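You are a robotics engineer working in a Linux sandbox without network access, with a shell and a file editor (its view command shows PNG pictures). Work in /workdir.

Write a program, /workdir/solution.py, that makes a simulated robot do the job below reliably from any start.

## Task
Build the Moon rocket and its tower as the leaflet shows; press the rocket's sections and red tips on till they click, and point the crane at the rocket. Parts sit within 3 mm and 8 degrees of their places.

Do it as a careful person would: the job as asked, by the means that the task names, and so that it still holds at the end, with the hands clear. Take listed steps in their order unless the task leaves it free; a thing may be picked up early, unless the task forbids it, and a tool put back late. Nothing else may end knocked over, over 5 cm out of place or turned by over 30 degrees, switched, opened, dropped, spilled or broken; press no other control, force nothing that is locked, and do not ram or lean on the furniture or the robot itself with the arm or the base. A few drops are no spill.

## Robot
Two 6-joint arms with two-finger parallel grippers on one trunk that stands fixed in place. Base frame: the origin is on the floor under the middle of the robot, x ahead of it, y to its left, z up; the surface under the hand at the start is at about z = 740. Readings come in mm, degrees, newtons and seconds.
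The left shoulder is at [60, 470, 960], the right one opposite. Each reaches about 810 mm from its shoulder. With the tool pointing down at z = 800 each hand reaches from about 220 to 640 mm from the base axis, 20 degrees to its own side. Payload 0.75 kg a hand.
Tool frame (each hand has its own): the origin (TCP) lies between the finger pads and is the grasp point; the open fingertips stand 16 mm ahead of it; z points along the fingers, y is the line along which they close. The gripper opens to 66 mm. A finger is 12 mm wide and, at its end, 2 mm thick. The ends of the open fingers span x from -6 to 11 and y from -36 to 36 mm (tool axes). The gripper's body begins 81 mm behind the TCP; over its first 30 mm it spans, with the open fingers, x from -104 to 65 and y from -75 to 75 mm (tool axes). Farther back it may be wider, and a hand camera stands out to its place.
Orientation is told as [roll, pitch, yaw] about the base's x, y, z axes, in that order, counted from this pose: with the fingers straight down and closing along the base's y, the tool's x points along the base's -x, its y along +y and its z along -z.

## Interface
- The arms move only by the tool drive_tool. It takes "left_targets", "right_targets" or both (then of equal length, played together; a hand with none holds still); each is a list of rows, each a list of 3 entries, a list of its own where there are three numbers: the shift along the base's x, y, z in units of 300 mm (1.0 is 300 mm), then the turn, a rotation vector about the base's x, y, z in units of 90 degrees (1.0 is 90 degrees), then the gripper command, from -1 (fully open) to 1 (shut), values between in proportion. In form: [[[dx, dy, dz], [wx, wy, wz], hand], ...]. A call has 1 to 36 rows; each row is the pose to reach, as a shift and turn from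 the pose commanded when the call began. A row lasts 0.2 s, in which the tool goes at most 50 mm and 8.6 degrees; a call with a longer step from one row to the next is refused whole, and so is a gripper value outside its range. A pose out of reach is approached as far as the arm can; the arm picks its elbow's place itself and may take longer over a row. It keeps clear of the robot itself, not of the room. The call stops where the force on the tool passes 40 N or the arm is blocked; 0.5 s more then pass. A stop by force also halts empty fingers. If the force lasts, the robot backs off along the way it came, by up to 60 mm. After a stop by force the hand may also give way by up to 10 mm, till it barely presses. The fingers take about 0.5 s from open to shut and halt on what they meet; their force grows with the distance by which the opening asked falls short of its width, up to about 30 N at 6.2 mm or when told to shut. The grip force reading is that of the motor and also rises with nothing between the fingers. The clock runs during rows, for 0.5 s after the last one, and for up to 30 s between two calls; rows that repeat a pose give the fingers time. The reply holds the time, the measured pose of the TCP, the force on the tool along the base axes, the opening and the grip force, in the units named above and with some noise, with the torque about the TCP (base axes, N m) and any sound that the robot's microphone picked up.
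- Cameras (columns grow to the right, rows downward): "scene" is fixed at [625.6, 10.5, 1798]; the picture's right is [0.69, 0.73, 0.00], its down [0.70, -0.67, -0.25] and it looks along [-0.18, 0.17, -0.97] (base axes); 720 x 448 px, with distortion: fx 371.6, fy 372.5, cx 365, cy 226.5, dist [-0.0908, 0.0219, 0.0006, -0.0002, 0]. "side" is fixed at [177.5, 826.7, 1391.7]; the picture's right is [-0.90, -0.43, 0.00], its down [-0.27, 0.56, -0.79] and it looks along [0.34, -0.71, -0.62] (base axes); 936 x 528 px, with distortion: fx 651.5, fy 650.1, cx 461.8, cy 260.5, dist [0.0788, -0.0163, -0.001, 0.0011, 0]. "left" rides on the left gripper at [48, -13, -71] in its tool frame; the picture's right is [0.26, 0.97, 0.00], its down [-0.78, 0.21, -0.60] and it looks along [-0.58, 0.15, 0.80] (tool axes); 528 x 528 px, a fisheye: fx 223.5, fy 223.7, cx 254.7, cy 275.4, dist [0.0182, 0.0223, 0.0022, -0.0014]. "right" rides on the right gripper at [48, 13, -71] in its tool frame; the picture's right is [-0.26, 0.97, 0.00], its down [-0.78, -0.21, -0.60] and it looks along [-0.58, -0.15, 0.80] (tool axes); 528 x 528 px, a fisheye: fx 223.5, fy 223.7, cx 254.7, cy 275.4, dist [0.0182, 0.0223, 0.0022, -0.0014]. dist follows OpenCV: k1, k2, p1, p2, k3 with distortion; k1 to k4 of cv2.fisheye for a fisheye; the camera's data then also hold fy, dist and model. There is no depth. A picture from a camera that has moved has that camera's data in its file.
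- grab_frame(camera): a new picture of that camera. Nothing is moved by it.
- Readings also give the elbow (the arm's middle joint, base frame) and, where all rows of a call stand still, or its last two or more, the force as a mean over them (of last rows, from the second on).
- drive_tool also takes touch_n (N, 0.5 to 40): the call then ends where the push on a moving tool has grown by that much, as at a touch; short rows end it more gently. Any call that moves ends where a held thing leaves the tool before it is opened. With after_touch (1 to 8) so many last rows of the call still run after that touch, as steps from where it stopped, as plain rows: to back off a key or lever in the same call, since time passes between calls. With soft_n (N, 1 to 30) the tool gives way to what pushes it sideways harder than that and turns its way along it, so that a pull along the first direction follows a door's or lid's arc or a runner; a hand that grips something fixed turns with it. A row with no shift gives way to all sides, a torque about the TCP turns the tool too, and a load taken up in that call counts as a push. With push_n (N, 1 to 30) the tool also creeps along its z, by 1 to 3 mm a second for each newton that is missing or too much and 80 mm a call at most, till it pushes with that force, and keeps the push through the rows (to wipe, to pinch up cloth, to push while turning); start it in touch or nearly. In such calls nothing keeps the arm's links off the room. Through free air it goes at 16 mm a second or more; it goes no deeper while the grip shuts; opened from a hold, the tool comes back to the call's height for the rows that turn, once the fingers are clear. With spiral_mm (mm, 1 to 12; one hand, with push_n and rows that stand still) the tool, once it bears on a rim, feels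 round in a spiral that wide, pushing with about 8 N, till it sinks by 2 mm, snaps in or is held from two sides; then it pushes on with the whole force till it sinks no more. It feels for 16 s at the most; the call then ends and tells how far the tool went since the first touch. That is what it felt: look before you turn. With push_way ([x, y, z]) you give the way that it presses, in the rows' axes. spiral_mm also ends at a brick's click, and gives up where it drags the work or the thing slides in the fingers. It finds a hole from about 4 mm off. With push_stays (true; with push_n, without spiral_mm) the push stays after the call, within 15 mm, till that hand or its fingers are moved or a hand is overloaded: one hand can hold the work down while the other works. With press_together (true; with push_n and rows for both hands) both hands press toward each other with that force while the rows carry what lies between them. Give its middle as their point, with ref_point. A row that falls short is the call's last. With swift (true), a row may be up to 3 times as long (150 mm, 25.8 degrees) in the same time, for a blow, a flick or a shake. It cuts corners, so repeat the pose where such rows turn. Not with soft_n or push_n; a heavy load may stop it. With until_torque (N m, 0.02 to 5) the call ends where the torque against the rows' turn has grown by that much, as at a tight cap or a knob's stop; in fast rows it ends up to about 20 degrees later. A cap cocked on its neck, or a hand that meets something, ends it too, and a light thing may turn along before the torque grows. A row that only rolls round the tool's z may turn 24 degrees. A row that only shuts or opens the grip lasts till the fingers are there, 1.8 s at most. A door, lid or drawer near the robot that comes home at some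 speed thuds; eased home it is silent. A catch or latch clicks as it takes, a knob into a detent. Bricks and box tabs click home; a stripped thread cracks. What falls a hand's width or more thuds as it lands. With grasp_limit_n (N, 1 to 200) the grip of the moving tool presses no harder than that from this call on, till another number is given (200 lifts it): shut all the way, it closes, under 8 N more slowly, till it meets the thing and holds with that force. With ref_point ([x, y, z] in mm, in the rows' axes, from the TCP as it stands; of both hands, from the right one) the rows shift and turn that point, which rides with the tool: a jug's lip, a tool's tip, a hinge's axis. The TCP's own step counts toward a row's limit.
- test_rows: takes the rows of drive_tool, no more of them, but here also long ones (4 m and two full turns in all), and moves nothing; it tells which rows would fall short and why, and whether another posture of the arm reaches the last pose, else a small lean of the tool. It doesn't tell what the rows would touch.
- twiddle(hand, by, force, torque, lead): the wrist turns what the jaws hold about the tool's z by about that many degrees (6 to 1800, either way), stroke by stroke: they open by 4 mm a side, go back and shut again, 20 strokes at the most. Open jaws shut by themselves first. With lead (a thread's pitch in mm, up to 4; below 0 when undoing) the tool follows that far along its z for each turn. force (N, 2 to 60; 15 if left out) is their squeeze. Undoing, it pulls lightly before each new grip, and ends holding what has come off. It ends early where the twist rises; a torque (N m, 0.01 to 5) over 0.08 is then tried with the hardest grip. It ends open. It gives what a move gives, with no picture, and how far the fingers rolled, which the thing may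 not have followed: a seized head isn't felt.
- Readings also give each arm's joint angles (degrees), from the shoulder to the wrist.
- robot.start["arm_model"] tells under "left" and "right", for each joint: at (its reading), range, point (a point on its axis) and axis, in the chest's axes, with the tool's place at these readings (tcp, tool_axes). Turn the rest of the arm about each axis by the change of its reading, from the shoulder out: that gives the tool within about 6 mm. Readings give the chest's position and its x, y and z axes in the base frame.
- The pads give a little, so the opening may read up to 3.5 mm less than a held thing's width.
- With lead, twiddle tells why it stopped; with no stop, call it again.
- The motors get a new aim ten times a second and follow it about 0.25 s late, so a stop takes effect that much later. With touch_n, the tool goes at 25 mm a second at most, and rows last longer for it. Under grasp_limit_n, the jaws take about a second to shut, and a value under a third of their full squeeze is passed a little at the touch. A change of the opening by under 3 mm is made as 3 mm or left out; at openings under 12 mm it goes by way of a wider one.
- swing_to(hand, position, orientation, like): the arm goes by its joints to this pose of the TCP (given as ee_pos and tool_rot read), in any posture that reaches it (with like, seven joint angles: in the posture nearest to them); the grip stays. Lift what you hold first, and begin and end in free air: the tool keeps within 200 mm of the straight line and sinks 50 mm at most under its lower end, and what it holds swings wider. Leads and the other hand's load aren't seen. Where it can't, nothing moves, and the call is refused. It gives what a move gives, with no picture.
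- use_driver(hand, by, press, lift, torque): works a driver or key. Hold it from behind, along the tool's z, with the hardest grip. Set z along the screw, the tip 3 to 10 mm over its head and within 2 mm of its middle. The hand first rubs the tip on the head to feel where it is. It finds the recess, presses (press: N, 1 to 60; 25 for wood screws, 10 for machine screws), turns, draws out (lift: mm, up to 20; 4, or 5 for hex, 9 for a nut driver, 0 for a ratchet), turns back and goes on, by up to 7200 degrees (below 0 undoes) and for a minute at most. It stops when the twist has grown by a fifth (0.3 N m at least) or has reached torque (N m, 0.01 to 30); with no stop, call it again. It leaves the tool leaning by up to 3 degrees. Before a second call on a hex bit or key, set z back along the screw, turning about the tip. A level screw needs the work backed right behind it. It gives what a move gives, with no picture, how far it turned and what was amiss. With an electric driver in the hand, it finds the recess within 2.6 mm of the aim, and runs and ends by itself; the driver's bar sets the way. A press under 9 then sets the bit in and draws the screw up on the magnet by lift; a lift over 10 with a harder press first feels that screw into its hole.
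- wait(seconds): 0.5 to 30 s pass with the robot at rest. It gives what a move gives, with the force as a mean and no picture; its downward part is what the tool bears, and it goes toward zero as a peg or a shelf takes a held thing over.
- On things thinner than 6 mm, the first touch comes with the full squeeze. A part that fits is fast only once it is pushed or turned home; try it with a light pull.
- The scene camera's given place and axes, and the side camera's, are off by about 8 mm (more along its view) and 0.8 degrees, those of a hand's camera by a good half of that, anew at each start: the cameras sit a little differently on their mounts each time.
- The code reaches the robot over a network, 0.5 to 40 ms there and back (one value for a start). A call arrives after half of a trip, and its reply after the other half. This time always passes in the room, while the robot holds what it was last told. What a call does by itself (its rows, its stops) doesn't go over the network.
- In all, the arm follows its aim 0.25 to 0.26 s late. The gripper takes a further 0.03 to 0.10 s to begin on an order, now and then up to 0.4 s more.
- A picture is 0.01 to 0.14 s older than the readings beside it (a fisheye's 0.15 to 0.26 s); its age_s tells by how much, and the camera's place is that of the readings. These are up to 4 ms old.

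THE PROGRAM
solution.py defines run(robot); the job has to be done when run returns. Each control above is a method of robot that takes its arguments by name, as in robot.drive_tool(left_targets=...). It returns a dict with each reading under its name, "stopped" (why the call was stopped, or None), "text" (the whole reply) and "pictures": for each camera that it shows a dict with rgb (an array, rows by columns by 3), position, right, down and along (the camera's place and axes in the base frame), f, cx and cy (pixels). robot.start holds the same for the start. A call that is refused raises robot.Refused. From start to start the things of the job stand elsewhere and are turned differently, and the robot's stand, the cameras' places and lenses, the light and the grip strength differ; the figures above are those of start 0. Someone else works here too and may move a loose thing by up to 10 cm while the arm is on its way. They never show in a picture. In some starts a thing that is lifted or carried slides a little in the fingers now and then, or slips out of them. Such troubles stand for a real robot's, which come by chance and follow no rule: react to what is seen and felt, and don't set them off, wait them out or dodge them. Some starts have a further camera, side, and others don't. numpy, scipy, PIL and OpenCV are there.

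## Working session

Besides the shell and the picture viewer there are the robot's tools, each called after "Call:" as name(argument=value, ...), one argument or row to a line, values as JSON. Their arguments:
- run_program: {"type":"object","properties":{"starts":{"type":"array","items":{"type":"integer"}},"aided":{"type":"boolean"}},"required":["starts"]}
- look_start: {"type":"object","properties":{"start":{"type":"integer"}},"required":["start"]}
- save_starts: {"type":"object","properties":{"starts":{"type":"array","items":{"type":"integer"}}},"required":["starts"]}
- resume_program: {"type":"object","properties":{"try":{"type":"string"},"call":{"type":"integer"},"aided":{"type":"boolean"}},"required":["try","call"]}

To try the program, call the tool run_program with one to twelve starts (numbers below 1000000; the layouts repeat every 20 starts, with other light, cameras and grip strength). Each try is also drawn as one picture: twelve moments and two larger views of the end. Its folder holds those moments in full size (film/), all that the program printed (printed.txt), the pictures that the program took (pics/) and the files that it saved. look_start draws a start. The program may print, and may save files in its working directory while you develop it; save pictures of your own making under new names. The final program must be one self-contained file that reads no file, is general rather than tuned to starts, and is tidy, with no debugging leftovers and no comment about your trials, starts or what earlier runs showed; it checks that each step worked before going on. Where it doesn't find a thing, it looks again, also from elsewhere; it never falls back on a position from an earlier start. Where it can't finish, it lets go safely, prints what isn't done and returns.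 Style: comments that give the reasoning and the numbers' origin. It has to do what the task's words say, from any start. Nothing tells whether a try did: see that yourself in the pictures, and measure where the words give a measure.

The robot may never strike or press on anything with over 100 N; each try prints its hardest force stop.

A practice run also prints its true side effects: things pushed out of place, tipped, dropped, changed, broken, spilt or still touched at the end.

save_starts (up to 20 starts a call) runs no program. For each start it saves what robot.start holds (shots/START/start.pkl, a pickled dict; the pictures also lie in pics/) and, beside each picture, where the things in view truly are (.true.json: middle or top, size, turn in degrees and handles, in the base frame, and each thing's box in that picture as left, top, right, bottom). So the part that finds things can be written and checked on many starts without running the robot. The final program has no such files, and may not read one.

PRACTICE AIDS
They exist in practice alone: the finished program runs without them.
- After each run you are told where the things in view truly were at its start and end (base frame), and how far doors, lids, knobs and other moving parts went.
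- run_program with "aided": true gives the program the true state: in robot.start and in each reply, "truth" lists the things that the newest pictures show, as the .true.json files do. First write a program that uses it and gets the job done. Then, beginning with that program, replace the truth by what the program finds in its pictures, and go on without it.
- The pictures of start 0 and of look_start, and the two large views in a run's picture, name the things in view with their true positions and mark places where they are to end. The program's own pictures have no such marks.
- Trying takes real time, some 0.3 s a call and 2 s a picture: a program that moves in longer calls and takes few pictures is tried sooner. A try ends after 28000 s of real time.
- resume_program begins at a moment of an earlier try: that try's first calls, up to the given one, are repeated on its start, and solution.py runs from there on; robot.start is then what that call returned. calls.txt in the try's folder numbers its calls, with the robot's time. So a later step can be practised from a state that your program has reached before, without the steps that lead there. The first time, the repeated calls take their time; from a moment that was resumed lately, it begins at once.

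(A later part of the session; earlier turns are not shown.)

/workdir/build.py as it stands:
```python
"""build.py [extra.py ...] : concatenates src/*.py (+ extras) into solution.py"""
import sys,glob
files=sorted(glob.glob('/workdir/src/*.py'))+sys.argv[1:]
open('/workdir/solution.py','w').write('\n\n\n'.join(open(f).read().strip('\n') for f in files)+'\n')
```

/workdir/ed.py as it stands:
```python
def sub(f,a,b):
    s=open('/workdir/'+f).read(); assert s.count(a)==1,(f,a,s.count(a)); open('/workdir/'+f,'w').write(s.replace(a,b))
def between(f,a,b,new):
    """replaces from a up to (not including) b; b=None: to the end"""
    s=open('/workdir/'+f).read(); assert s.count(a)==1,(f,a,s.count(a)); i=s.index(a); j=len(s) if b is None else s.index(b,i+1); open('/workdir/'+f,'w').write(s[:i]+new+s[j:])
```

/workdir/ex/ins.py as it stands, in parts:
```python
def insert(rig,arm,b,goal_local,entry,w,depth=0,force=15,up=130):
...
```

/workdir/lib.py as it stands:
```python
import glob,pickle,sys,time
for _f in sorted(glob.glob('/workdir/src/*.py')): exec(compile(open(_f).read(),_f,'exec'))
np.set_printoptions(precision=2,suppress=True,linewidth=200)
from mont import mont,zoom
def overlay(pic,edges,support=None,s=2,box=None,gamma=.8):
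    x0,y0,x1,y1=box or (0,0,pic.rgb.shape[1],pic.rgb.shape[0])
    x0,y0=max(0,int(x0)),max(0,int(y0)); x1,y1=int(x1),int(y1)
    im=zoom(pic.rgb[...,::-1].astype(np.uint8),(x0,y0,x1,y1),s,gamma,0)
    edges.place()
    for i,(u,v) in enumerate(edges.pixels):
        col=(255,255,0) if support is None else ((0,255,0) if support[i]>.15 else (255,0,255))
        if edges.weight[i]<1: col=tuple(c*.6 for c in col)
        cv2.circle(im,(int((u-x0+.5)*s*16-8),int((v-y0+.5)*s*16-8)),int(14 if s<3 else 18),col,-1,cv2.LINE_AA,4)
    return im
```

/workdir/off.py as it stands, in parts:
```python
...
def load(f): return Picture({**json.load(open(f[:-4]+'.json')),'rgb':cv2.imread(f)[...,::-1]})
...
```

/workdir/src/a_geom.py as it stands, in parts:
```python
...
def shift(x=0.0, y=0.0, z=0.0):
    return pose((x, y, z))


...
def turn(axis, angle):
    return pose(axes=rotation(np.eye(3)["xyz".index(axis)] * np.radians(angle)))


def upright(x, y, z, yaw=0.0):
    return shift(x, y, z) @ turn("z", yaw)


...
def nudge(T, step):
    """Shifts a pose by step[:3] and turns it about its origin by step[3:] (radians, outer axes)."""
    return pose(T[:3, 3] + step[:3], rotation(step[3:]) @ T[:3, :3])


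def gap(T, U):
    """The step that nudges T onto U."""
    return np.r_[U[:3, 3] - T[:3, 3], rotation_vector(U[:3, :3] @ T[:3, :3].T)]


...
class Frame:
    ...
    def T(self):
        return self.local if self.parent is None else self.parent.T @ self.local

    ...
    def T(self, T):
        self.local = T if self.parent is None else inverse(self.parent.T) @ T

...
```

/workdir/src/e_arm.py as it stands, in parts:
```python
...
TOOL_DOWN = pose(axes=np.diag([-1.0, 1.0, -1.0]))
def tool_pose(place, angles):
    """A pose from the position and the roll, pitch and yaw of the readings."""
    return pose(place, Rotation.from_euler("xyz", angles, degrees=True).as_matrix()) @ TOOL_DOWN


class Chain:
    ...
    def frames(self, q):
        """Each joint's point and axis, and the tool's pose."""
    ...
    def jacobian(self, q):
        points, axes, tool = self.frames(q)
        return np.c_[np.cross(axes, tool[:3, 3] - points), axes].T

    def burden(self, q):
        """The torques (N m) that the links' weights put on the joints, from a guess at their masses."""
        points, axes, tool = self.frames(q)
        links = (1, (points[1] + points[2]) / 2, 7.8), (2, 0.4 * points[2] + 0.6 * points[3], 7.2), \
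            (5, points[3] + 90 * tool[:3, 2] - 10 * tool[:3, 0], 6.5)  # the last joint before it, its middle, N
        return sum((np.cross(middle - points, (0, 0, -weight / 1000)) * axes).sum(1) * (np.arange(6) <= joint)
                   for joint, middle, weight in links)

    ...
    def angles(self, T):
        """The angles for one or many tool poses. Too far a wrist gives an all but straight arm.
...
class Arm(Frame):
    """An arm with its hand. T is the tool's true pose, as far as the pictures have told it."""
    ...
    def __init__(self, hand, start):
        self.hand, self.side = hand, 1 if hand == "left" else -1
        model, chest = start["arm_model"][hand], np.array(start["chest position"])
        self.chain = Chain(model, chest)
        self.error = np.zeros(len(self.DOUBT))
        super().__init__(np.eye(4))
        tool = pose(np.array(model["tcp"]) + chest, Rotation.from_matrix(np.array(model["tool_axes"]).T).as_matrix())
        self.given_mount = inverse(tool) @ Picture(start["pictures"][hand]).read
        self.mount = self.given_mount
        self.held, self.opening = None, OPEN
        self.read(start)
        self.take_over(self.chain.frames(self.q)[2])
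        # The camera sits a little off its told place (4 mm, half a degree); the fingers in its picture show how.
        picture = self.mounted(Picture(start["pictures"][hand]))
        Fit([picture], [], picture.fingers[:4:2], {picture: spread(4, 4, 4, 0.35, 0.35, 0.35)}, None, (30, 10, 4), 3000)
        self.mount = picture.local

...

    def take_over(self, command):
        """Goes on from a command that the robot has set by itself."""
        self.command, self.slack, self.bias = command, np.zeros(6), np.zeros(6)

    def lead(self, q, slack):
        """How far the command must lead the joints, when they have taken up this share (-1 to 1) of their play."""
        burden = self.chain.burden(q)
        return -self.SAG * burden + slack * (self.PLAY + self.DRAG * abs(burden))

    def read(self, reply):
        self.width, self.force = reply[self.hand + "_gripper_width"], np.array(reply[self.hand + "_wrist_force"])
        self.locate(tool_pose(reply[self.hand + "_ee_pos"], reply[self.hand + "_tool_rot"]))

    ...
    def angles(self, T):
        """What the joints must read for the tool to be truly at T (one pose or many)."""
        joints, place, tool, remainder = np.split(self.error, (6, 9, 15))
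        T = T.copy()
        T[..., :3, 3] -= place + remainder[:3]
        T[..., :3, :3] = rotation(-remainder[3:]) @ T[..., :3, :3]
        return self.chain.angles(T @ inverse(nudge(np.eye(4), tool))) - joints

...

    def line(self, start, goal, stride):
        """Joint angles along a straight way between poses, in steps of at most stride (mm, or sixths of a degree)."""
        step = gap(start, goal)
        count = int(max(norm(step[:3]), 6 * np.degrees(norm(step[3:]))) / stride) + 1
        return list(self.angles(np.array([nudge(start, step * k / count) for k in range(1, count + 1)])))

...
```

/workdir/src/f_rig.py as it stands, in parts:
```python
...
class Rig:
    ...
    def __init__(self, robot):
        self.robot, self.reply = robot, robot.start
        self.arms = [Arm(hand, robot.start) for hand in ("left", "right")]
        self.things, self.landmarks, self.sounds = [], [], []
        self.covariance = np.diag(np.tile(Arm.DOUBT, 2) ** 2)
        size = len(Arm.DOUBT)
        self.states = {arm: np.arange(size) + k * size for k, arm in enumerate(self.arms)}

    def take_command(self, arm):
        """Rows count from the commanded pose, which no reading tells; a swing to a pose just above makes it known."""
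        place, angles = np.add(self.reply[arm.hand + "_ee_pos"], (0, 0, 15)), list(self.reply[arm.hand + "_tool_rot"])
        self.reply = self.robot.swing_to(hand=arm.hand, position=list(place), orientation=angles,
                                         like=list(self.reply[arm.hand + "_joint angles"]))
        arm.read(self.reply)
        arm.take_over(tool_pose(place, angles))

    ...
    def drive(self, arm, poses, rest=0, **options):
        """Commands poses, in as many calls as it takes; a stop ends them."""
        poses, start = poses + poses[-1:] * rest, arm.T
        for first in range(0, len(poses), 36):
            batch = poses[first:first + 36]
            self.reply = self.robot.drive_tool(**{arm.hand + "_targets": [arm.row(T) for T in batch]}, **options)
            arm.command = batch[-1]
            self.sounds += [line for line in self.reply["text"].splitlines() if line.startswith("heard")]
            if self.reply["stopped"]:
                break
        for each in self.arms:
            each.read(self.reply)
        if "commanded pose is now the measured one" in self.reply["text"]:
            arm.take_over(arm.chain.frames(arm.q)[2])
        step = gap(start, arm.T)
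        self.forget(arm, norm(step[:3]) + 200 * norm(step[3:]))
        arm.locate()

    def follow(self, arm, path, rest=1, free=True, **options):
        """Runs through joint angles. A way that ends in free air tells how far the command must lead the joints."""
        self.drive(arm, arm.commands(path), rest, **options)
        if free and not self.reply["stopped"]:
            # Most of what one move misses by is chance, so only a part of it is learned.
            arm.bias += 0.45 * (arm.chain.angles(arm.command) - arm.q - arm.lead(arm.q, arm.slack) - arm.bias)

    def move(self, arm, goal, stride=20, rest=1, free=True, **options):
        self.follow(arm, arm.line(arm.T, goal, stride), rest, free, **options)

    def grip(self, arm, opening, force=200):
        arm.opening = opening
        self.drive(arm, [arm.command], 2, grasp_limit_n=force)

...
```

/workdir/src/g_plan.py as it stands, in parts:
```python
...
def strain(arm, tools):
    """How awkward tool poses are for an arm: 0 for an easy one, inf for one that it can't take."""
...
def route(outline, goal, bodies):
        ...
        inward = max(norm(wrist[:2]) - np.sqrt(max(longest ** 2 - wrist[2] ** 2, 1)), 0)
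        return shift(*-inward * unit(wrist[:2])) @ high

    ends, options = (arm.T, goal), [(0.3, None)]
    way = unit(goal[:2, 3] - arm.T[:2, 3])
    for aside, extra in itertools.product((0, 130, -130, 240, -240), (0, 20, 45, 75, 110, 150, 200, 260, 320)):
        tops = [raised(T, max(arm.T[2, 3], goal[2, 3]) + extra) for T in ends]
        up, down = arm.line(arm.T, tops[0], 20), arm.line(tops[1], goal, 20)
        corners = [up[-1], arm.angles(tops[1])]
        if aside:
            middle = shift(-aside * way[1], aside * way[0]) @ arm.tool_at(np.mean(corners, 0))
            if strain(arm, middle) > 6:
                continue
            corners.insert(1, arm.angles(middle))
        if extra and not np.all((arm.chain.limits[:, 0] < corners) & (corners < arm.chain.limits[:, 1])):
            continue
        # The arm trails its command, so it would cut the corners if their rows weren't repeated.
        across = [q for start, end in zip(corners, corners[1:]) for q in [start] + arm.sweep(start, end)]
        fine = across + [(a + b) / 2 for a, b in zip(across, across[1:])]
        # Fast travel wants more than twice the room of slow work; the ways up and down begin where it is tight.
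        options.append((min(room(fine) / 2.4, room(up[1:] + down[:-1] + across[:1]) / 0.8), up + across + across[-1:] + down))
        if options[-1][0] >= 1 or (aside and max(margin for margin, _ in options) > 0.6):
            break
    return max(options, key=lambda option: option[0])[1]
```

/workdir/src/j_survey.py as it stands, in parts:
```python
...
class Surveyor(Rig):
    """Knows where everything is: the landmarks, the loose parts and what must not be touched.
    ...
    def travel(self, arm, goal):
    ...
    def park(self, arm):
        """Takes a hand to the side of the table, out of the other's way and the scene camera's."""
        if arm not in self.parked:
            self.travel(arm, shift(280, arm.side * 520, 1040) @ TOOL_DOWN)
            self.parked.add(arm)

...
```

```bash
cd /workdir && awk '$1>=345 && $1<=375' runs/028_start26/log.txt | cut -c1-220
```

```text
 345   683   move [ 1.4 -0.5 -0.2]  F [-0.2 -0.6 -1.9]
 346   683   look g 0.50/100 p 0.96/67 arm [-0.2  0.1 -0. ] | tip 0.98/122 [-0.4 -0.1 -2.  -0.4 -3.7  0.1]  
 346   683  MOUNT
 347   690  travel left [508. 100. 911.] [-0.3 -2.4 -2. ] q [-41.  46.  47.   4.  78. -39.] bias [ 0.   0.1 -0.  -0.  -0.2 -0. ]
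 348   690   look g 0.82/111 MOVED[ 1.9 -0.5 -0.6] b 0.97/70 p 0.89/227 arm [-0.3 -0.3  0.3] | tip 0.96/113 [-0.6  0.1  0.2 -0.1 -0.7  0. ] | booster 0.53/50 [-0.4 -1.1 -0.1  0.   0.  -0. ] part [-0.2 -1.3 30.7 -0.3 -1. 
 349   692   move [-0.7  0.1 -2.3] part [-0.8  0.1  9.5  0.1  0.1  0. ] F [-3.6  3.3  0.3]
 350   692   look g 0.77/121 b 0.96/61 p 0.84/221 arm [ 0.1  0.2 -0.3] | tip 0.93/112 [ 0.1 -0.  -0.1  0.1  0.3 -0. ] | booster 0.26/18 [-0.1  0.  -0.   0.   0.  -0. ] part [-1.1  0.5  9.4 -0.1  0.2  0. ] 
 351   694   move [ 0.7 -0.1 -2.2] part [ 0.6 -0.1  9.1 -0.2  0.   0. ] F [-2.   1.9  0.4]
 352   694   move [0.4 0.5 0.8] part [ 0.3  0.5 12.1  0.1  0.1  0.1] F [ 0.1 -0.1 -1.3]
 353   696   move [ 0.8 -0.2  2.5] part [ 0.9 -0.2  4.3 -0.2 -0.1  0. ] F [-0.6  1.   0.7]
 354   698   move [ 1.2 -0.9  2.6] part [ 1.3 -0.9  2.6 -0.2 -0.2  0. ] F [ 1.6 -0.9  2.6]
 355   699     bear 4 trim [0. 0.] off [0.3 0.3 1.9 0.  0.  0. ] F [ 2.7 -1.9  2.4] w 25.1
 356   700     bear 8 trim [-0.3 -0.3] off [-0.9  0.9  0.9  0.2  0.2 -0.1] F [-3.2  2.5  3.7] w 25.1
 357   702     bear 8 trim [ 0.4 -1. ] off [-0.9  0.9  0.9  0.3  0.3 -0. ] F [-5.   5.   3.7] w 25.1
 358   703     bear 8 trim [ 1.1 -1.7] off [-0.5  0.6  0.9  0.4  0.4  0.1] F [-5.6  4.2  3.5] w 25.1
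 359   704     bear 12 trim [ 1.5 -2.3] off [ 0.3 -0.1  0.7  0.4  0.4  0.1] F [-4.7  3.7  7.7] w 25.1
 360   706     bear 16 trim [ 1.2 -2.2] off [ 0.5 -0.1 -1.5  0.2  0.2 -0. ] F [ 4.3 -2.8 13.1] w 24.8
 361   707     bear 20 trim [ 0.8 -2.1] off [-0.6  0.1 -4.9  0.3  0.3 -0. ] F [ 4.3 -3.2 15.3] w 24.8
 362   708     bear 12 trim [ 0.8 -1.3] off [-0.3  0.  -5.   0.3  0.3 -0. ] F [ 1.8 -0.9 10.8] w 24.8
 363   710     bear 4 trim [ 0.3 -0.5] off [-0.9  0.2 -4.8  0.2  0.2 -0.1] F [-0.7  0.2  2.4] w 24.8
 364   711     bear 0 trim [0. 0.] off [-0.4  0.3 -4.4  0.1  0.  -0.2] F [-4.2  3.9 -1.1] w 24.8
 365   712   grip 42.0 -> 41.9 0.1 [-0.6 -0.4  0.2]
 365   712  PUSH_ON_SHOULDER
 366   714   move [0.1 0.2 3.3]  F [-0.7  0.7 -3.4]
 367   714   look g 0.77/118 b 0.97/68 p 0.80/233 arm [-0.4  0.1  0.1] | tip 0.99/92 [ 0.2  0.2 -0.2  0.   0.   0. ]  
 368   716   move [ 1.4 -0.8  2.2]  F [-3.   2.4  0.7]
 369   717   move [ 0.4  0.2 -0.2]  F [ 1.7 -0.9  1.1]
 370         !! ['stopped in row 3 (left hand): the held thing left the tool; the commanded pose is now the measured one']
 370   719   grip 9 -> 9.7 0.2 [-0.5 -0.8  1.6]
 371   720     bear 4 trim [0. 0.] off [ 1.6 -2.2  6.7 -0.6 -0.6  0.1] F [ 6.5 -4.7  1.2] w 7.8
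 372   721     bear 4 trim [-1.3  1.8] off [ 0.3 -1.1  8.1 -0.5 -0.5  0. ] F [ 6.3 -7.3  0.3] w 7.8
 373   723     bear 4 trim [-1.5  2.7] off [-1.4  0.7  9.8 -0.4 -0.3  0. ] F [ 8.1 -6.9  0.4] w 7.8
 374   724     bear 8 trim [-0.4  2.1] off [-3.1  1.5 12.3 -0.2  0.1  0.1] F [-2.6  2.9 -1.1] w 7.8
 375   725     bear 8 trim [2.1 0.9] off [-0.5 -0.4 20.6 -0.5 -0.3  0.2] F [-6.7  6.1 -1.2] w 7.8
```

```bash
cd /workdir && export OMP_NUM_THREADS=1; awk '$1>=225 && $1<=288' runs/028_start45/log.txt | grep -E "TAKE|travel" | cut -c1-200; python - <<'E'
import pickle,numpy as np
np.set_printoptions(precision=0,suppress=True,linewidth=200)
D=pickle.load(open('runs/028_start45/drv.pkl','rb'))
d=D[-1]; print(d['call'],np.degrees(d['q0']),np.degrees(d['q'])); P=np.degrees(d['path']); print(len(P)); print(P[[0,2,4,6,8,10,12,14,16,20,24,30,36,40,44,48,-1]])
E
```

```text
 233   472  travel left [418. -35. 886.] [ 1.2 -1.8  2.5] q [-50.  46.  54. -20.  60.  48.] bias [ 0.   0.1  0.1  0.2 -0.1 -0.3]
 244   484 TAKE booster [534. 175. 744.] lean 0 left tilt 12 grip [ 0.  0. 80.] to [316. -10. 740.]
 245   490  travel left [535. 174. 898.] [0.6 1.1 0.2] q [-32.  36.  68.   0.  62.  -9.] bias [-0.1 -0.1  0.2 -0.  -0.1 -0.1]
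 256   505  travel left [316. -10. 851.] [-0.3 -2.   1.8] q [-62.  36.  77.  -2.  53.  -1.] bias [ 0.   0.1 -0.   0.1 -0.1 -0.2]
 264   523  travel left [ 280.  520. 1040.] [ 0.7 -0.3  1. ] q [ 13. -26. 119.  -2.  85.  14.] bias [ 0.1 -0.   0.1  0.1  0.  -0.1]
 264   523 TAKE booster [316. -12. 740.] lean 0 right tilt 0 grip [ 0.  0. 80.] to booster
 266   532  travel right [317. -10. 894.] [-3.2  2.  -0.8] q [60. 38. 65.  1. 78. -0.] bias [-0.1  0.  -0.1 -0.   0.3 -0. ]
 277   548  travel right [ 368. -123.  885.] [ 2.4 -0.1  2.5] q [ 47.  26.  86.   1.  68. -14.] bias [ 0.1 -0.1  0.2  0.1 -0.1  0.2]
 288   568  travel right [ 280. -520. 1040.] [ 1.2  1.8 -0.2] q [-13. -25. 119.   1.  87. -14.] bias [-0.2 -0.1  0.1  0.  -0.   0. ]
 288   568 TAKE tip [439. 231. 744.] lean 0 left tilt -34 grip [ 0.  0. 13.] to red tip
289 [ 14. -26. 119.  -2.  85.  14.] [-37.  37.  44.  17. 125.  36.]
30Traceback (most recent call last):
  File "<stdin>", line 4, in <module>
IndexError: index 30 is out of bounds for axis 0 with size 30
```

```bash
cd /workdir && cat > ex/felt.py <<'E'
import pickle
def run(robot):
    b=Surveyor(robot); D=[]; orig=b.drive
    def drive(arm,poses,rest=0,**o):
        orig(arm,poses,rest,**o); r=b.reply
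        D.append(dict(hand=arm.hand,cmd=arm.chain.angles(arm.command),q=arm.q,F=arm.force,M=np.array(r[arm.hand+'_ft_torque']),J=arm.chain.jacobian(arm.q),B=arm.chain.burden(arm.q),stop=r['stopped'],rest=rest,text=r['text']))
    b.drive=drive
    for a in b.arms: b.take_command(a)
    for a in b.arms: b.park(a)
    rng=np.random.default_rng(0)
    for a in b.arms:
        n=0
        while n<14:
            g=upright(rng.uniform(300,520),a.side*rng.uniform(-100,380),rng.uniform(900,1050),rng.uniform(-150,150))@turn('y',rng.uniform(-60,60))@TOOL_DOWN
            if strain(a,g)>2: continue
            n+=1; b.travel(a,g); b.move(a,shift(*rng.normal(size=3)*6)@g,4)
        b.park(a)
    pickle.dump(D,open('felt.pkl','wb'))
E
python - <<'E'
from ed import *
sub('src/e_arm.py','''        return list(self.angles(np.array([nudge(start, step * k / count) for k in range(1, count + 1)])))''',
'''        return list(self.feasible(self.angles(np.array([nudge(start, step * k / count) for k in range(1, count + 1)]))))''')
sub('src/e_arm.py','''    def line(self''','''    def feasible(self, q):
        """The nearest angles within the joints' ranges, with 2 degrees to spare for the lead of the command."""
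        return np.clip(q, *(self.chain.limits + np.radians([2, -2])).T)

    def line(self''')
sub('src/g_plan.py','''        if extra and not np.all((arm.chain.limits[:, 0] < corners) & (corners < arm.chain.limits[:, 1])):
            continue
''','')
sub('src/g_plan.py','corners = [up[-1], arm.angles(tops[1])]','corners = [up[-1], arm.feasible(arm.angles(tops[1]))]')
E
python build.py ex/felt.py
```

```text
(no output)
```

Call:
run_program(
  starts=[5],
  aided=true,
)

```text
start 5: the program ran to its end; ended at 266 s after 72 calls; force stops 0; side effects: none; picture: runs/029_start5/film.png
truly, at the start (base frame, mm): launch pad middle [413.0, -48.0, 758.0], turned -120.0 degrees; tail section middle [435.0, 301.0, 765.0], turned -88.0 degrees; red tail fin middle [328.0, 286.0, 761.0], turned -88.0 degrees; red tail fin middle [331.0, 191.0, 761.0], turned -88.0 degrees; red tail fin middle [370.0, 287.0, 761.0], turned -88.0 degrees; red tail fin middle [373.0, 193.0, 761.0], turned -88.0 degrees; strap-on booster middle [533.0, 230.0, 797.0], turned -88.0 degrees; tower section middle [535.0, -330.0, 800.0], turned -90.0 degrees; strap-on booster middle [535.0, 170.0, 797.0], turned -88.0 degrees; tower section middle [535.0, -390.0, 800.0], turned -90.0 degrees; yellow crane middle [435.0, -353.0, 759.0], turned -90.0 degrees; first stage middle [527.0, 304.0, 788.0], turned -88.0 degrees; black interstage ring middle [348.0, -253.0, 756.0], turned -90.0 degrees; second stage middle [532.0, -253.0, 776.0], turned -90.0 degrees; third stage middle [440.0, -245.0, 767.0], turned -90.0 degrees; silver capsule middle [348.0, -327.0, 761.0], turned -90.0 degrees
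truly, at the end (base frame, mm): launch pad middle [413.0, -48.0, 758.0], turned -120.0 degrees; tail section middle [435.0, 301.0, 765.0], turned -88.0 degrees; red tail fin middle [328.0, 286.0, 761.0], turned -88.0 degrees; red tail fin middle [331.0, 191.0, 761.0], turned -88.0 degrees; red tail fin middle [370.0, 287.0, 761.0], turned -88.0 degrees; red tail fin middle [373.0, 193.0, 761.0], turned -88.0 degrees; strap-on booster middle [533.0, 230.0, 797.0], turned -88.0 degrees; tower section middle [535.0, -330.0, 800.0], turned -90.0 degrees; strap-on booster middle [535.0, 170.0, 797.0], turned -88.0 degrees; tower section middle [535.0, -390.0, 800.0], turned -90.0 degrees; yellow crane middle [435.0, -353.0, 759.0], turned -90.0 degrees; first stage middle [527.0, 304.0, 788.0], turned -88.0 degrees; black interstage ring middle [348.0, -253.0, 756.0], turned -90.0 degrees; second stage middle [532.0, -253.0, 776.0], turned -90.0 degrees; third stage middle [440.0, -245.0, 767.0], turned -90.0 degrees; silver capsule middle [348.0, -327.0, 761.0], turned -90.0 degrees
```

```bash
cd /workdir && export OMP_NUM_THREADS=1; cat > /tmp/f.py <<'E'
import sys; sys.path.insert(0,'/workdir')
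from lib import *
D=pickle.load(open('runs/029_start5/felt.pkl','rb')); print(D[5]['text'][:900]); print(set(str(d['stop']) for d in D))
Y=np.array([d['cmd']-d['q'] for d in D]); B=np.array([d['B'] for d in D])
W=np.array([d['J'].T@np.r_[d['F'],1000*d['M']] for d in D])/1000
R=[]
for j in range(6):
    A=np.c_[W[:,j],B[:,j]]; c=np.linalg.lstsq(A,Y[:,j],rcond=None)[0]; r=Y[:,j]-A@c; R.append(r)
    print(j,'K',-1/c[0],'sag',np.degrees(-c[1]),'rms',np.degrees(r.std()),'mean',np.degrees(r.mean()),'of',np.degrees(Y[:,j].std()))
E=np.array([d['J']@r for d,r in zip(D,np.array(R).T)]); print(np.sqrt((E[:,:3]**2).mean(0)),np.degrees(np.sqrt((E[:,3:]**2).mean(0))))
P=-Arm.SAG*B-W*1000/Arm.STIFFNESS; E=np.array([d['J']@r for d,r in zip(D,Y-P)]); print('present',np.sqrt((E[:,:3]**2).mean(0)),abs(E[:,:3]).max(0),np.degrees(np.sqrt((E[:,3:]**2).mean(0))))
E
python /tmp/f.py
```

```text
time: 29.9
left_ee_pos: [418.0, 343.0, 1017.5]
left_tool_rot: [-0.3, 42.8, -149.2]
left_wrist_force: [-2.1, 3.2, -0.7]
left_ft_torque: [-0.02, -0.01, -0.04]
left_gripper_width: 65.9
left_grasp_force: 0.0
left_joint angles: [39.2, -5.6, 0.0, 115.2, -46.1, 62.7, -90.6]
left_elbow: [82.9, 451.1, 1264.0]
right_ee_pos: [279.4, -520.4, 1037.7]
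right_tool_rot: [0.0, 0.2, -0.1]
right_wrist_force: [1.2, 0.9, 0.8]
right_ft_torque: [-0.06, 0.04, 0.0]
right_gripper_width: 65.9
right_grasp_force: 0.2
right_joint angles: [-12.9, -25.1, 0.0, 118.8, -0.1, 86.5, -12.8]
right_elbow: [-12.1, -453.9, 1257.0]
left joints allow a turn about the tool's z of: [80.0, -260.0]
chest position: [-0.1, 0.0, 959.9]
chest axes: [[1.0, 0.0, 0.0], [0.0, 1.0, 0.0], [0.0, 0.0, 1.0]]
{'None'}
0 K 260.1136998855236 sag -0.0 rms 0.2669637182210783 mean 0.013227995673159012 of 0.298426333547558
1 K 100.51272994281962 sag 0.1600618982225547 rms 0.5068855751674965 mean -0.02999791571814702 of 0.6278070627807479
2 K 171.00994086741093 sag 0.1547895441008595 rms 0.24386019773922468 mean 0.0030667857310508655 of 0.43167966295008253
3 K 167.96545584180024 sag 1.1546580042380357 rms 0.220011592443506 mean -0.04587002131800924 of 0.37281772481320524
4 K -3149.3355763759773 sag 0.1428122886328924 rms 0.1898840848758916 mean 0.004001785804881198 of 0.19221690977508682
5 K 10.752755823255322 sag -89.01277100670058 rms 0.3136789148959689 mean 0.00973462684508988 of 0.38441312935577565
[1.19 1.54 4.22] [0.4  0.45 0.3 ]
present [2.44 3.26 4.33] [ 7.68 14.31 11.5 ] [0.71 0.79 0.74]
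```

```bash
cd /workdir && grep -h -B2 -A5 "stopped in" runs/028_start2[67]/log.txt runs/016_start21/log.txt | grep -v "look\|CONFIRM\|TAKE" | sed 's/stopped in //; s/; the commanded pose is now the measured one/ RESET/' | cut -c1-150
```

```text
 368   716   move [ 1.4 -0.8  2.2]  F [-3.   2.4  0.7]
 369   717   move [ 0.4  0.2 -0.2]  F [ 1.7 -0.9  1.1]
 370         !! ['row 3 (left hand): the held thing left the tool RESET']
 370   719   grip 9 -> 9.7 0.2 [-0.5 -0.8  1.6]
 371   720     bear 4 trim [0. 0.] off [ 1.6 -2.2  6.7 -0.6 -0.6  0.1] F [ 6.5 -4.7  1.2] w 7.8
 372   721     bear 4 trim [-1.3  1.8] off [ 0.3 -1.1  8.1 -0.5 -0.5  0. ] F [ 6.3 -7.3  0.3] w 7.8
 373   723     bear 4 trim [-1.5  2.7] off [-1.4  0.7  9.8 -0.4 -0.3  0. ] F [ 8.1 -6.9  0.4] w 7.8
 374   724     bear 8 trim [-0.4  2.1] off [-3.1  1.5 12.3 -0.2  0.1  0.1] F [-2.6  2.9 -1.1] w 7.8
--
 387   741     bear 20 trim [ 2.2 -0.2] off [-1.9  0.5 -1.5  0.2  0.7 -0.1] F [-5.2  3.3  7.4] w 10.0
 388   742     bear 12 trim [ 2.1 -0.4] off [-0.6  0.4 -0.9  0.2  0.4 -0.1] F [-3.9  2.8  3.2] w 9.5
 389         !! ['row 3 (left hand): the held thing left the tool RESET']
 389   743     bear 4 trim [ 0.9 -0.2] off [ 0.5 -0.3  1.2 -0.   0.1 -0.1] F [-2.   1.7 -0.7] w 7.8
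 390   745     bear 0 trim [0. 0.] off [ 1.6 -0.3  6.4 -0.3 -0.5 -0. ] F [ 1.7 -1.4 -2.3] w 7.8
 391   746   grip 42.0 -> 41.9 0.1 [ 0.1 -0.3  0.5]
 392   747   move [ 1.9 -0.8  1.2]  F [-0.7  2.3 -1.5]
--
 641  1199   move [ 0.6 -0.1 -0. ]  F [-1.8 -3.4 -0.4]
 642         !! ['row 3 (right hand): the held thing left the tool RESET']
 642  1202   grip 12.5 -> 12.4 32.4 [-0.9  0.6  0.2]
 643  1203     bear 4 trim [0. 0.] off [-1.   0.4  0.4 -0.2  0.2  0.2] F [ 1.6  2.4 -0.3] w 12.4
 644  1204     bear 4 trim [ 0.8 -0.3] off [-0.9  0.4  0.9 -0.1  0.2  0.3] F [ 1.8  3.  -0.5] w 12.4
 645  1206     bear 4 trim [ 1.5 -0.6] off [-0.8  0.3  3.6 -0.   0.1  0.3] F [-2.4 -2.2 -2.9] w 12.4
 646  1207     bear 8 trim [ 2.1 -0.8] off [-0.9 -0.8  0.7 -0.4  0.4  0.3] F [ 1.6  3.7 -0.1] w 12.4
--
 304         !! ['heard: snap']
 304   574     pressing  F [ 0.2  0.  22.4] w 10.6
 305         !! ['row 6 (left hand): the held thing left the tool RESET']
 305   577   pressed (5, 10, 16, 21, 26, 30, 34, 37)  F [ 1.2 -1.8  0.4]
 306   578   grip 42.0 -> 42.2 0.2 [-0.2  0.6 -0.3]
 307   579   move [ 2.1 -1.3 13. ]  F [ 0.4  0.4 -2.8]
--
 468   858   grip 5.5 -> 5.7 25.9 [-2.2  0.   0.4]
 469   860     pressing  F [4.4 4.9 4. ] w 5.7
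 470         !! ['row 5 (right hand): the held thing left the tool RESET']
 471   863   pressed (5, 10, 16, 21, 26, 30, 34, 37)  F [ 1.2  0.7 -2.7]
 472   864   grip 41.0 -> 40.7 0.0 [0.4 0.3 3.3]
 473   866   move [ 0.1  0.5 14.8]  F [-3.8 -5.5 -2. ]
```

```bash
cd /workdir && cat > ex/reset.py <<'E'
np.set_printoptions(precision=1,suppress=True)
def run(robot):
    b=Surveyor(robot); a=b.arms[0]
    for x in b.arms: b.take_command(x)
    for x in b.arms: b.park(x)
    def off(tag):
        print(tag,'z %.1f'%a.T[2,3],'believed cmd-meas',(a.command-a.T)[:3,3],'sag',(a.chain.frames(a.q+a.lead(a.q,0))[2]-a.T)[:3,3],b.reply['stopped'],[l for l in b.reply['text'].splitlines() if 'stopped' in l or 'command' in l],a.width)
    def probe(tag):
        g=shift(0,0,50)@a.T; a.bias*=0; b.move(a,g,6,rest=2,free=False); print('   probe',tag,'miss',(a.T-g)[:3,3])
    P=upright(500,60,800,-40)@TOOL_DOWN
    b.travel(a,shift(0,0,120)@P); b.grip(a,0); b.move(a,shift(0,0,20)@P,6); probe('none'); 
    for n in (4,4,12):
        b.move(a,shift(0,0,-70)@P,5,free=False,touch_n=n); off('touch %d'%n); probe('after touch')
    b.take_command(a); probe('after swing'); b.grip(a,66)
    # slide off the first stage's peg / body with a feeble grip
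    G=upright(527,304,744+84,-20)@turn('y',-12)@TOOL_DOWN
    b.travel(a,shift(0,0,90)@G)
    for k,wait in enumerate((0,0,1)):
        b.move(a,shift(0,0,8)@G,6,rest=2,free=False); off('at part'); b.grip(a,0,1); off('gripped')
        b.move(a,shift(0,0,45)@a.T,4,free=False); off('lifted'); b.grip(a,66); probe('after left')
        if k==1: b.take_command(a); probe('after swing')
E
python build.py ex/reset.py
```

```text
(no output)
```

Call:
run_program(
  starts=[5],
  aided=true,
)

```text
start 5: the program crashed; ended at 25 s after 8 calls; force stops 0; side effects: none; picture: runs/030_start5/film.png
truly, at the start (base frame, mm): launch pad middle [413.0, -48.0, 758.0], turned -120.0 degrees; tail section middle [435.0, 301.0, 765.0], turned -88.0 degrees; red tail fin middle [328.0, 286.0, 761.0], turned -88.0 degrees; red tail fin middle [331.0, 191.0, 761.0], turned -88.0 degrees; red tail fin middle [370.0, 287.0, 761.0], turned -88.0 degrees; red tail fin middle [373.0, 193.0, 761.0], turned -88.0 degrees; strap-on booster middle [533.0, 230.0, 797.0], turned -88.0 degrees; tower section middle [535.0, -330.0, 800.0], turned -90.0 degrees; strap-on booster middle [535.0, 170.0, 797.0], turned -88.0 degrees; tower section middle [535.0, -390.0, 800.0], turned -90.0 degrees; yellow crane middle [435.0, -353.0, 759.0], turned -90.0 degrees; first stage middle [527.0, 304.0, 788.0], turned -88.0 degrees; black interstage ring middle [348.0, -253.0, 756.0], turned -90.0 degrees; second stage middle [532.0, -253.0, 776.0], turned -90.0 degrees; third stage middle [440.0, -245.0, 767.0], turned -90.0 degrees; silver capsule middle [348.0, -327.0, 761.0], turned -90.0 degrees
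truly, at the end (base frame, mm): launch pad middle [413.0, -48.0, 758.0], turned -120.0 degrees; tail section middle [435.0, 301.0, 765.0], turned -88.0 degrees; red tail fin middle [328.0, 286.0, 761.0], turned -88.0 degrees; red tail fin middle [331.0, 191.0, 761.0], turned -88.0 degrees; red tail fin middle [370.0, 287.0, 761.0], turned -88.0 degrees; red tail fin middle [373.0, 193.0, 761.0], turned -88.0 degrees; strap-on booster middle [533.0, 230.0, 797.0], turned -88.0 degrees; tower section middle [535.0, -330.0, 800.0], turned -90.0 degrees; strap-on booster middle [535.0, 170.0, 797.0], turned -88.0 degrees; tower section middle [535.0, -390.0, 800.0], turned -90.0 degrees; yellow crane middle [435.0, -353.0, 759.0], turned -90.0 degrees; first stage middle [527.0, 304.0, 788.0], turned -88.0 degrees; black interstage ring middle [348.0, -253.0, 756.0], turned -90.0 degrees; second stage middle [532.0, -253.0, 776.0], turned -90.0 degrees; third stage middle [440.0, -245.0, 767.0], turned -90.0 degrees; silver capsule middle [348.0, -327.0, 761.0], turned -90.0 degrees
Traceback (most recent call last):
  File "solution.py", line 2102, in run
    b.travel(a,shift(0,0,120)@P); b.grip(a,0); b.move(a,shift(0,0,20)@P,6); probe('none');
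                                                                            ~~~~~^^^^^^^^
  File "solution.py", line 2100, in probe
    g=shift(0,0,50)@a.T; a.bias*=0; b.move(a,g,6,rest=2,free=False); print('   probe',tag,'miss',(a.T-g)[:3,3])
                                    ~~~~~~^^^^^^^^^^^^^^^^^^^^^^^^^
  File "solution.py", line 949, in move
    self.follow(arm, arm.line(arm.T, goal, stride), rest, free, **options)
    ~~~~~~~~~~~^^^^^^^^^^^^^^^^^^^^^^^^^^^^^^^^^^^^^^^^^^^^^^^^^^^^^^^^^^^
  File "solution.py", line 943, in follow
    self.drive(arm, arm.commands(path), rest, **options)
    ~~~~~~~~~~^^^^^^^^^^^^^^^^^^^^^^^^^^^^^^^^^^^^^^^^^^
  File "solution.py", line 928, in drive
    self.reply = self.robot.drive_tool(**{arm.hand + "_targets": [arm.row(T) for T in batch]}, **options)
                 ~~~~~~~~~~~~~~~~~~~~~^^^^^^^^^^^^^^^^^^^^^^^^^^^^^^^^^^^^^^^^^^^^^^^^^^^^^^^^^^^^^^^^^^^
Refused: row 1 steps farther than a row can; nothing moved
```

```bash
cd /workdir && python - <<'E'
from ed import *
between('src/f_rig.py','            if self.reply["stopped"]:\n                break','        step = gap(start, arm.T)','''            self.cut_short = bool(self.reply["stopped"]) or "out of reach" in self.reply["text"]
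            if self.cut_short:
                break
        for each in self.arms:
            each.read(self.reply)
        if self.cut_short:  # the robot then holds the hand where it is, by a command that can only be guessed
            arm.take_over(arm.chain.frames(arm.q + arm.lead(arm.q, 0))[2], sure=False)
''')
sub('src/f_rig.py','if free and not self.reply["stopped"]:','if free and not self.cut_short:')
sub('src/f_rig.py','self.robot, self.reply = robot, robot.start','self.robot, self.reply, self.cut_short = robot, robot.start, False')
sub('src/f_rig.py','arm.take_over(tool_pose(place, angles))','arm.take_over(tool_pose(place, angles), sure=True)')
sub('src/e_arm.py','self.take_over(self.chain.frames(self.q)[2])','self.take_over(self.chain.frames(self.q)[2], sure=False)')
sub('src/e_arm.py','''    def take_over(self, command):''','''    def take_over(self, command, sure):''')
sub('src/e_arm.py','self.command, self.slack, self.bias = command, np.zeros(6), np.zeros(6)','self.command, self.sure, self.slack, self.bias = command, sure, np.zeros(6), np.zeros(6)')
sub('ex/reset.py','P=upright(500,60,800,-40)@TOOL_DOWN','P=upright(480,110,800,-40)@turn("y",-15)@TOOL_DOWN')
sub('ex/reset.py',"        if k==1: b.take_command(a); probe('after swing')\n","""        if k==1: b.take_command(a); probe('after swing')
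    b.take_command(a); b.travel(a,upright(400,300,950,0)@turn('y',25)@TOOL_DOWN); a.feasible=lambda q:q
    b.move(a,upright(400,300,1000,0)@turn('y',60)@TOOL_DOWN,10); off('reach'); print(b.reply['text'][:300])
    b.move(a,upright(400,300,930,0)@TOOL_DOWN,10,free=False); probe('after reach')
""")
E
python build.py ex/reset.py
```

```text
(no output)
```

Call:
run_program(
  starts=[5],
  aided=true,
)

```text
start 5: the program ran to its end; ended at 125 s after 40 calls; force stops 0; side effects: none; picture: runs/031_start5/film.png
truly, at the start (base frame, mm): launch pad middle [413.0, -48.0, 758.0], turned -120.0 degrees; tail section middle [435.0, 301.0, 765.0], turned -88.0 degrees; red tail fin middle [328.0, 286.0, 761.0], turned -88.0 degrees; red tail fin middle [331.0, 191.0, 761.0], turned -88.0 degrees; red tail fin middle [370.0, 287.0, 761.0], turned -88.0 degrees; red tail fin middle [373.0, 193.0, 761.0], turned -88.0 degrees; strap-on booster middle [533.0, 230.0, 797.0], turned -88.0 degrees; tower section middle [535.0, -330.0, 800.0], turned -90.0 degrees; strap-on booster middle [535.0, 170.0, 797.0], turned -88.0 degrees; tower section middle [535.0, -390.0, 800.0], turned -90.0 degrees; yellow crane middle [435.0, -353.0, 759.0], turned -90.0 degrees; first stage middle [527.0, 304.0, 788.0], turned -88.0 degrees; black interstage ring middle [348.0, -253.0, 756.0], turned -90.0 degrees; second stage middle [532.0, -253.0, 776.0], turned -90.0 degrees; third stage middle [440.0, -245.0, 767.0], turned -90.0 degrees; silver capsule middle [348.0, -327.0, 761.0], turned -90.0 degrees
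truly, at the end (base frame, mm): launch pad middle [413.0, -48.0, 758.0], turned -120.0 degrees; tail section middle [435.0, 301.0, 765.0], turned -88.0 degrees; red tail fin middle [328.0, 286.0, 761.0], turned -88.0 degrees; red tail fin middle [331.0, 191.0, 761.0], turned -88.0 degrees; red tail fin middle [370.0, 287.0, 761.0], turned -88.0 degrees; red tail fin middle [373.0, 193.0, 761.0], turned -88.0 degrees; strap-on booster middle [533.0, 230.0, 797.0], turned -88.0 degrees; tower section middle [535.0, -330.0, 800.0], turned -90.0 degrees; strap-on booster middle [536.0, 170.0, 797.0], turned -88.0 degrees; tower section middle [535.0, -390.0, 800.0], turned -90.0 degrees; yellow crane middle [435.0, -353.0, 759.0], turned -90.0 degrees; first stage middle [488.0, 265.0, 788.0], turned -90.0 degrees; black interstage ring middle [348.0, -253.0, 756.0], turned -90.0 degrees; second stage middle [532.0, -253.0, 776.0], turned -90.0 degrees; third stage middle [440.0, -245.0, 767.0], turned -90.0 degrees; silver capsule middle [348.0, -327.0, 761.0], turned -90.0 degrees
"stopped in row 23 (left hand): the force on the tool changed by as much as was asked; the commanded pose now lies on the row's line, as far along as the tool got"] 0.0
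   probe after touch miss [-2.1  1.3 -4. ]
touch 4 z 768.1 believed cmd-meas [ 5.8 -5.  15.8] sag [ 5.8 -5.  15.8] stopped in row 11 (left hand): the force on the tool changed by as much as was asked; the commanded pose now lies on the row's line, as far along as the tool got ["stopped in row 11 (left hand): the force on the tool changed by as much as was asked; the commanded pose now lies on the row's line, as far along as the tool got"] 0.0
   probe after touch miss [-1.   0.4 -3. ]
touch 12 z 768.2 believed cmd-meas [ 5.8 -5.  16. ] sag [ 5.8 -5.  16. ] stopped in row 13 (left hand): the force on the tool changed by as much as was asked; the commanded pose now lies on the row's line, as far along as the tool got ["stopped in row 13 (left hand): the force on the tool changed by as much as was asked; the commanded pose now lies on the row's line, as far along as the tool got"] 0.0
   probe after touch miss [-3.   1.9 -3.2]
   probe after swing miss [-0.3  0.7 -1.4]
at part z 836.9 believed cmd-meas [ 0.9 -3.2  4.3] sag [ 5.3 -1.9 13. ] None [] 65.9
gripped z 835.1 believed cmd-meas [ 2.  -2.8  6.1] sag [ 5.4 -1.9 13. ] None [] 48.8
lifted z 877.5 believed cmd-meas [ 7.5 -3.5 23.5] sag [ 4.4 -1.6 13. ] None [] 48.8
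   probe after left miss [-1.3  0.4 -1.7]
at part z 836.8 believed cmd-meas [2.3 2.  4.4] sag [ 5.3 -1.9 13. ] None [] 65.9
gripped z 835.0 believed cmd-meas [2.6 1.6 6.2] sag [ 5.4 -1.9 13. ] None [] 48.8
lifted z 877.3 believed cmd-meas [ 8.4 -3.1 23.7] sag [ 4.4 -1.6 13.1] None [] 48.8
   probe after left miss [-1.   0.6 -1.9]
   probe after swing miss [-0.9  0.1 -0.9]
at part z 843.7 believed cmd-meas [-0.5  0.3 -2.5] sag [ 5.2 -1.9 13.1] None [] 65.9
gripped z 841.0 believed cmd-meas [-0.5 -0.7  0.2] sag [ 5.3 -1.9 13.1] None [] 0.0
lifted z 884.8 believed cmd-meas [ 7.1 -2.6 22.3] sag [ 4.3 -1.5 13.2] None [] 0.0
   probe after left miss [-0.4  0.  -0.6]
reach z 983.1 believed cmd-meas [ 0.4 -0.4 10. ] sag [ 0.4 -0.4 10. ] None [] 65.9
time: 115.8
left_ee_pos: [399.3, 299.2, 983.1]
left_tool_rot: [-0.2, 48.5, -0.3]
left_wrist_force: [-7.0, 1.5, -1.4]
left_ft_torque: [-0.04, -0.28, 0.09]
left_gripper_width: 65.9
left_grasp_force: 0.1
left_joint angles: [19.3, 35.6, 0.0, 64.9, 17.6, 125.2, 23.1]
left_elbow: [270.0, 396.3, 1168.8]
le
   probe after reach miss [ 0.1  0.8 -3.7]
```

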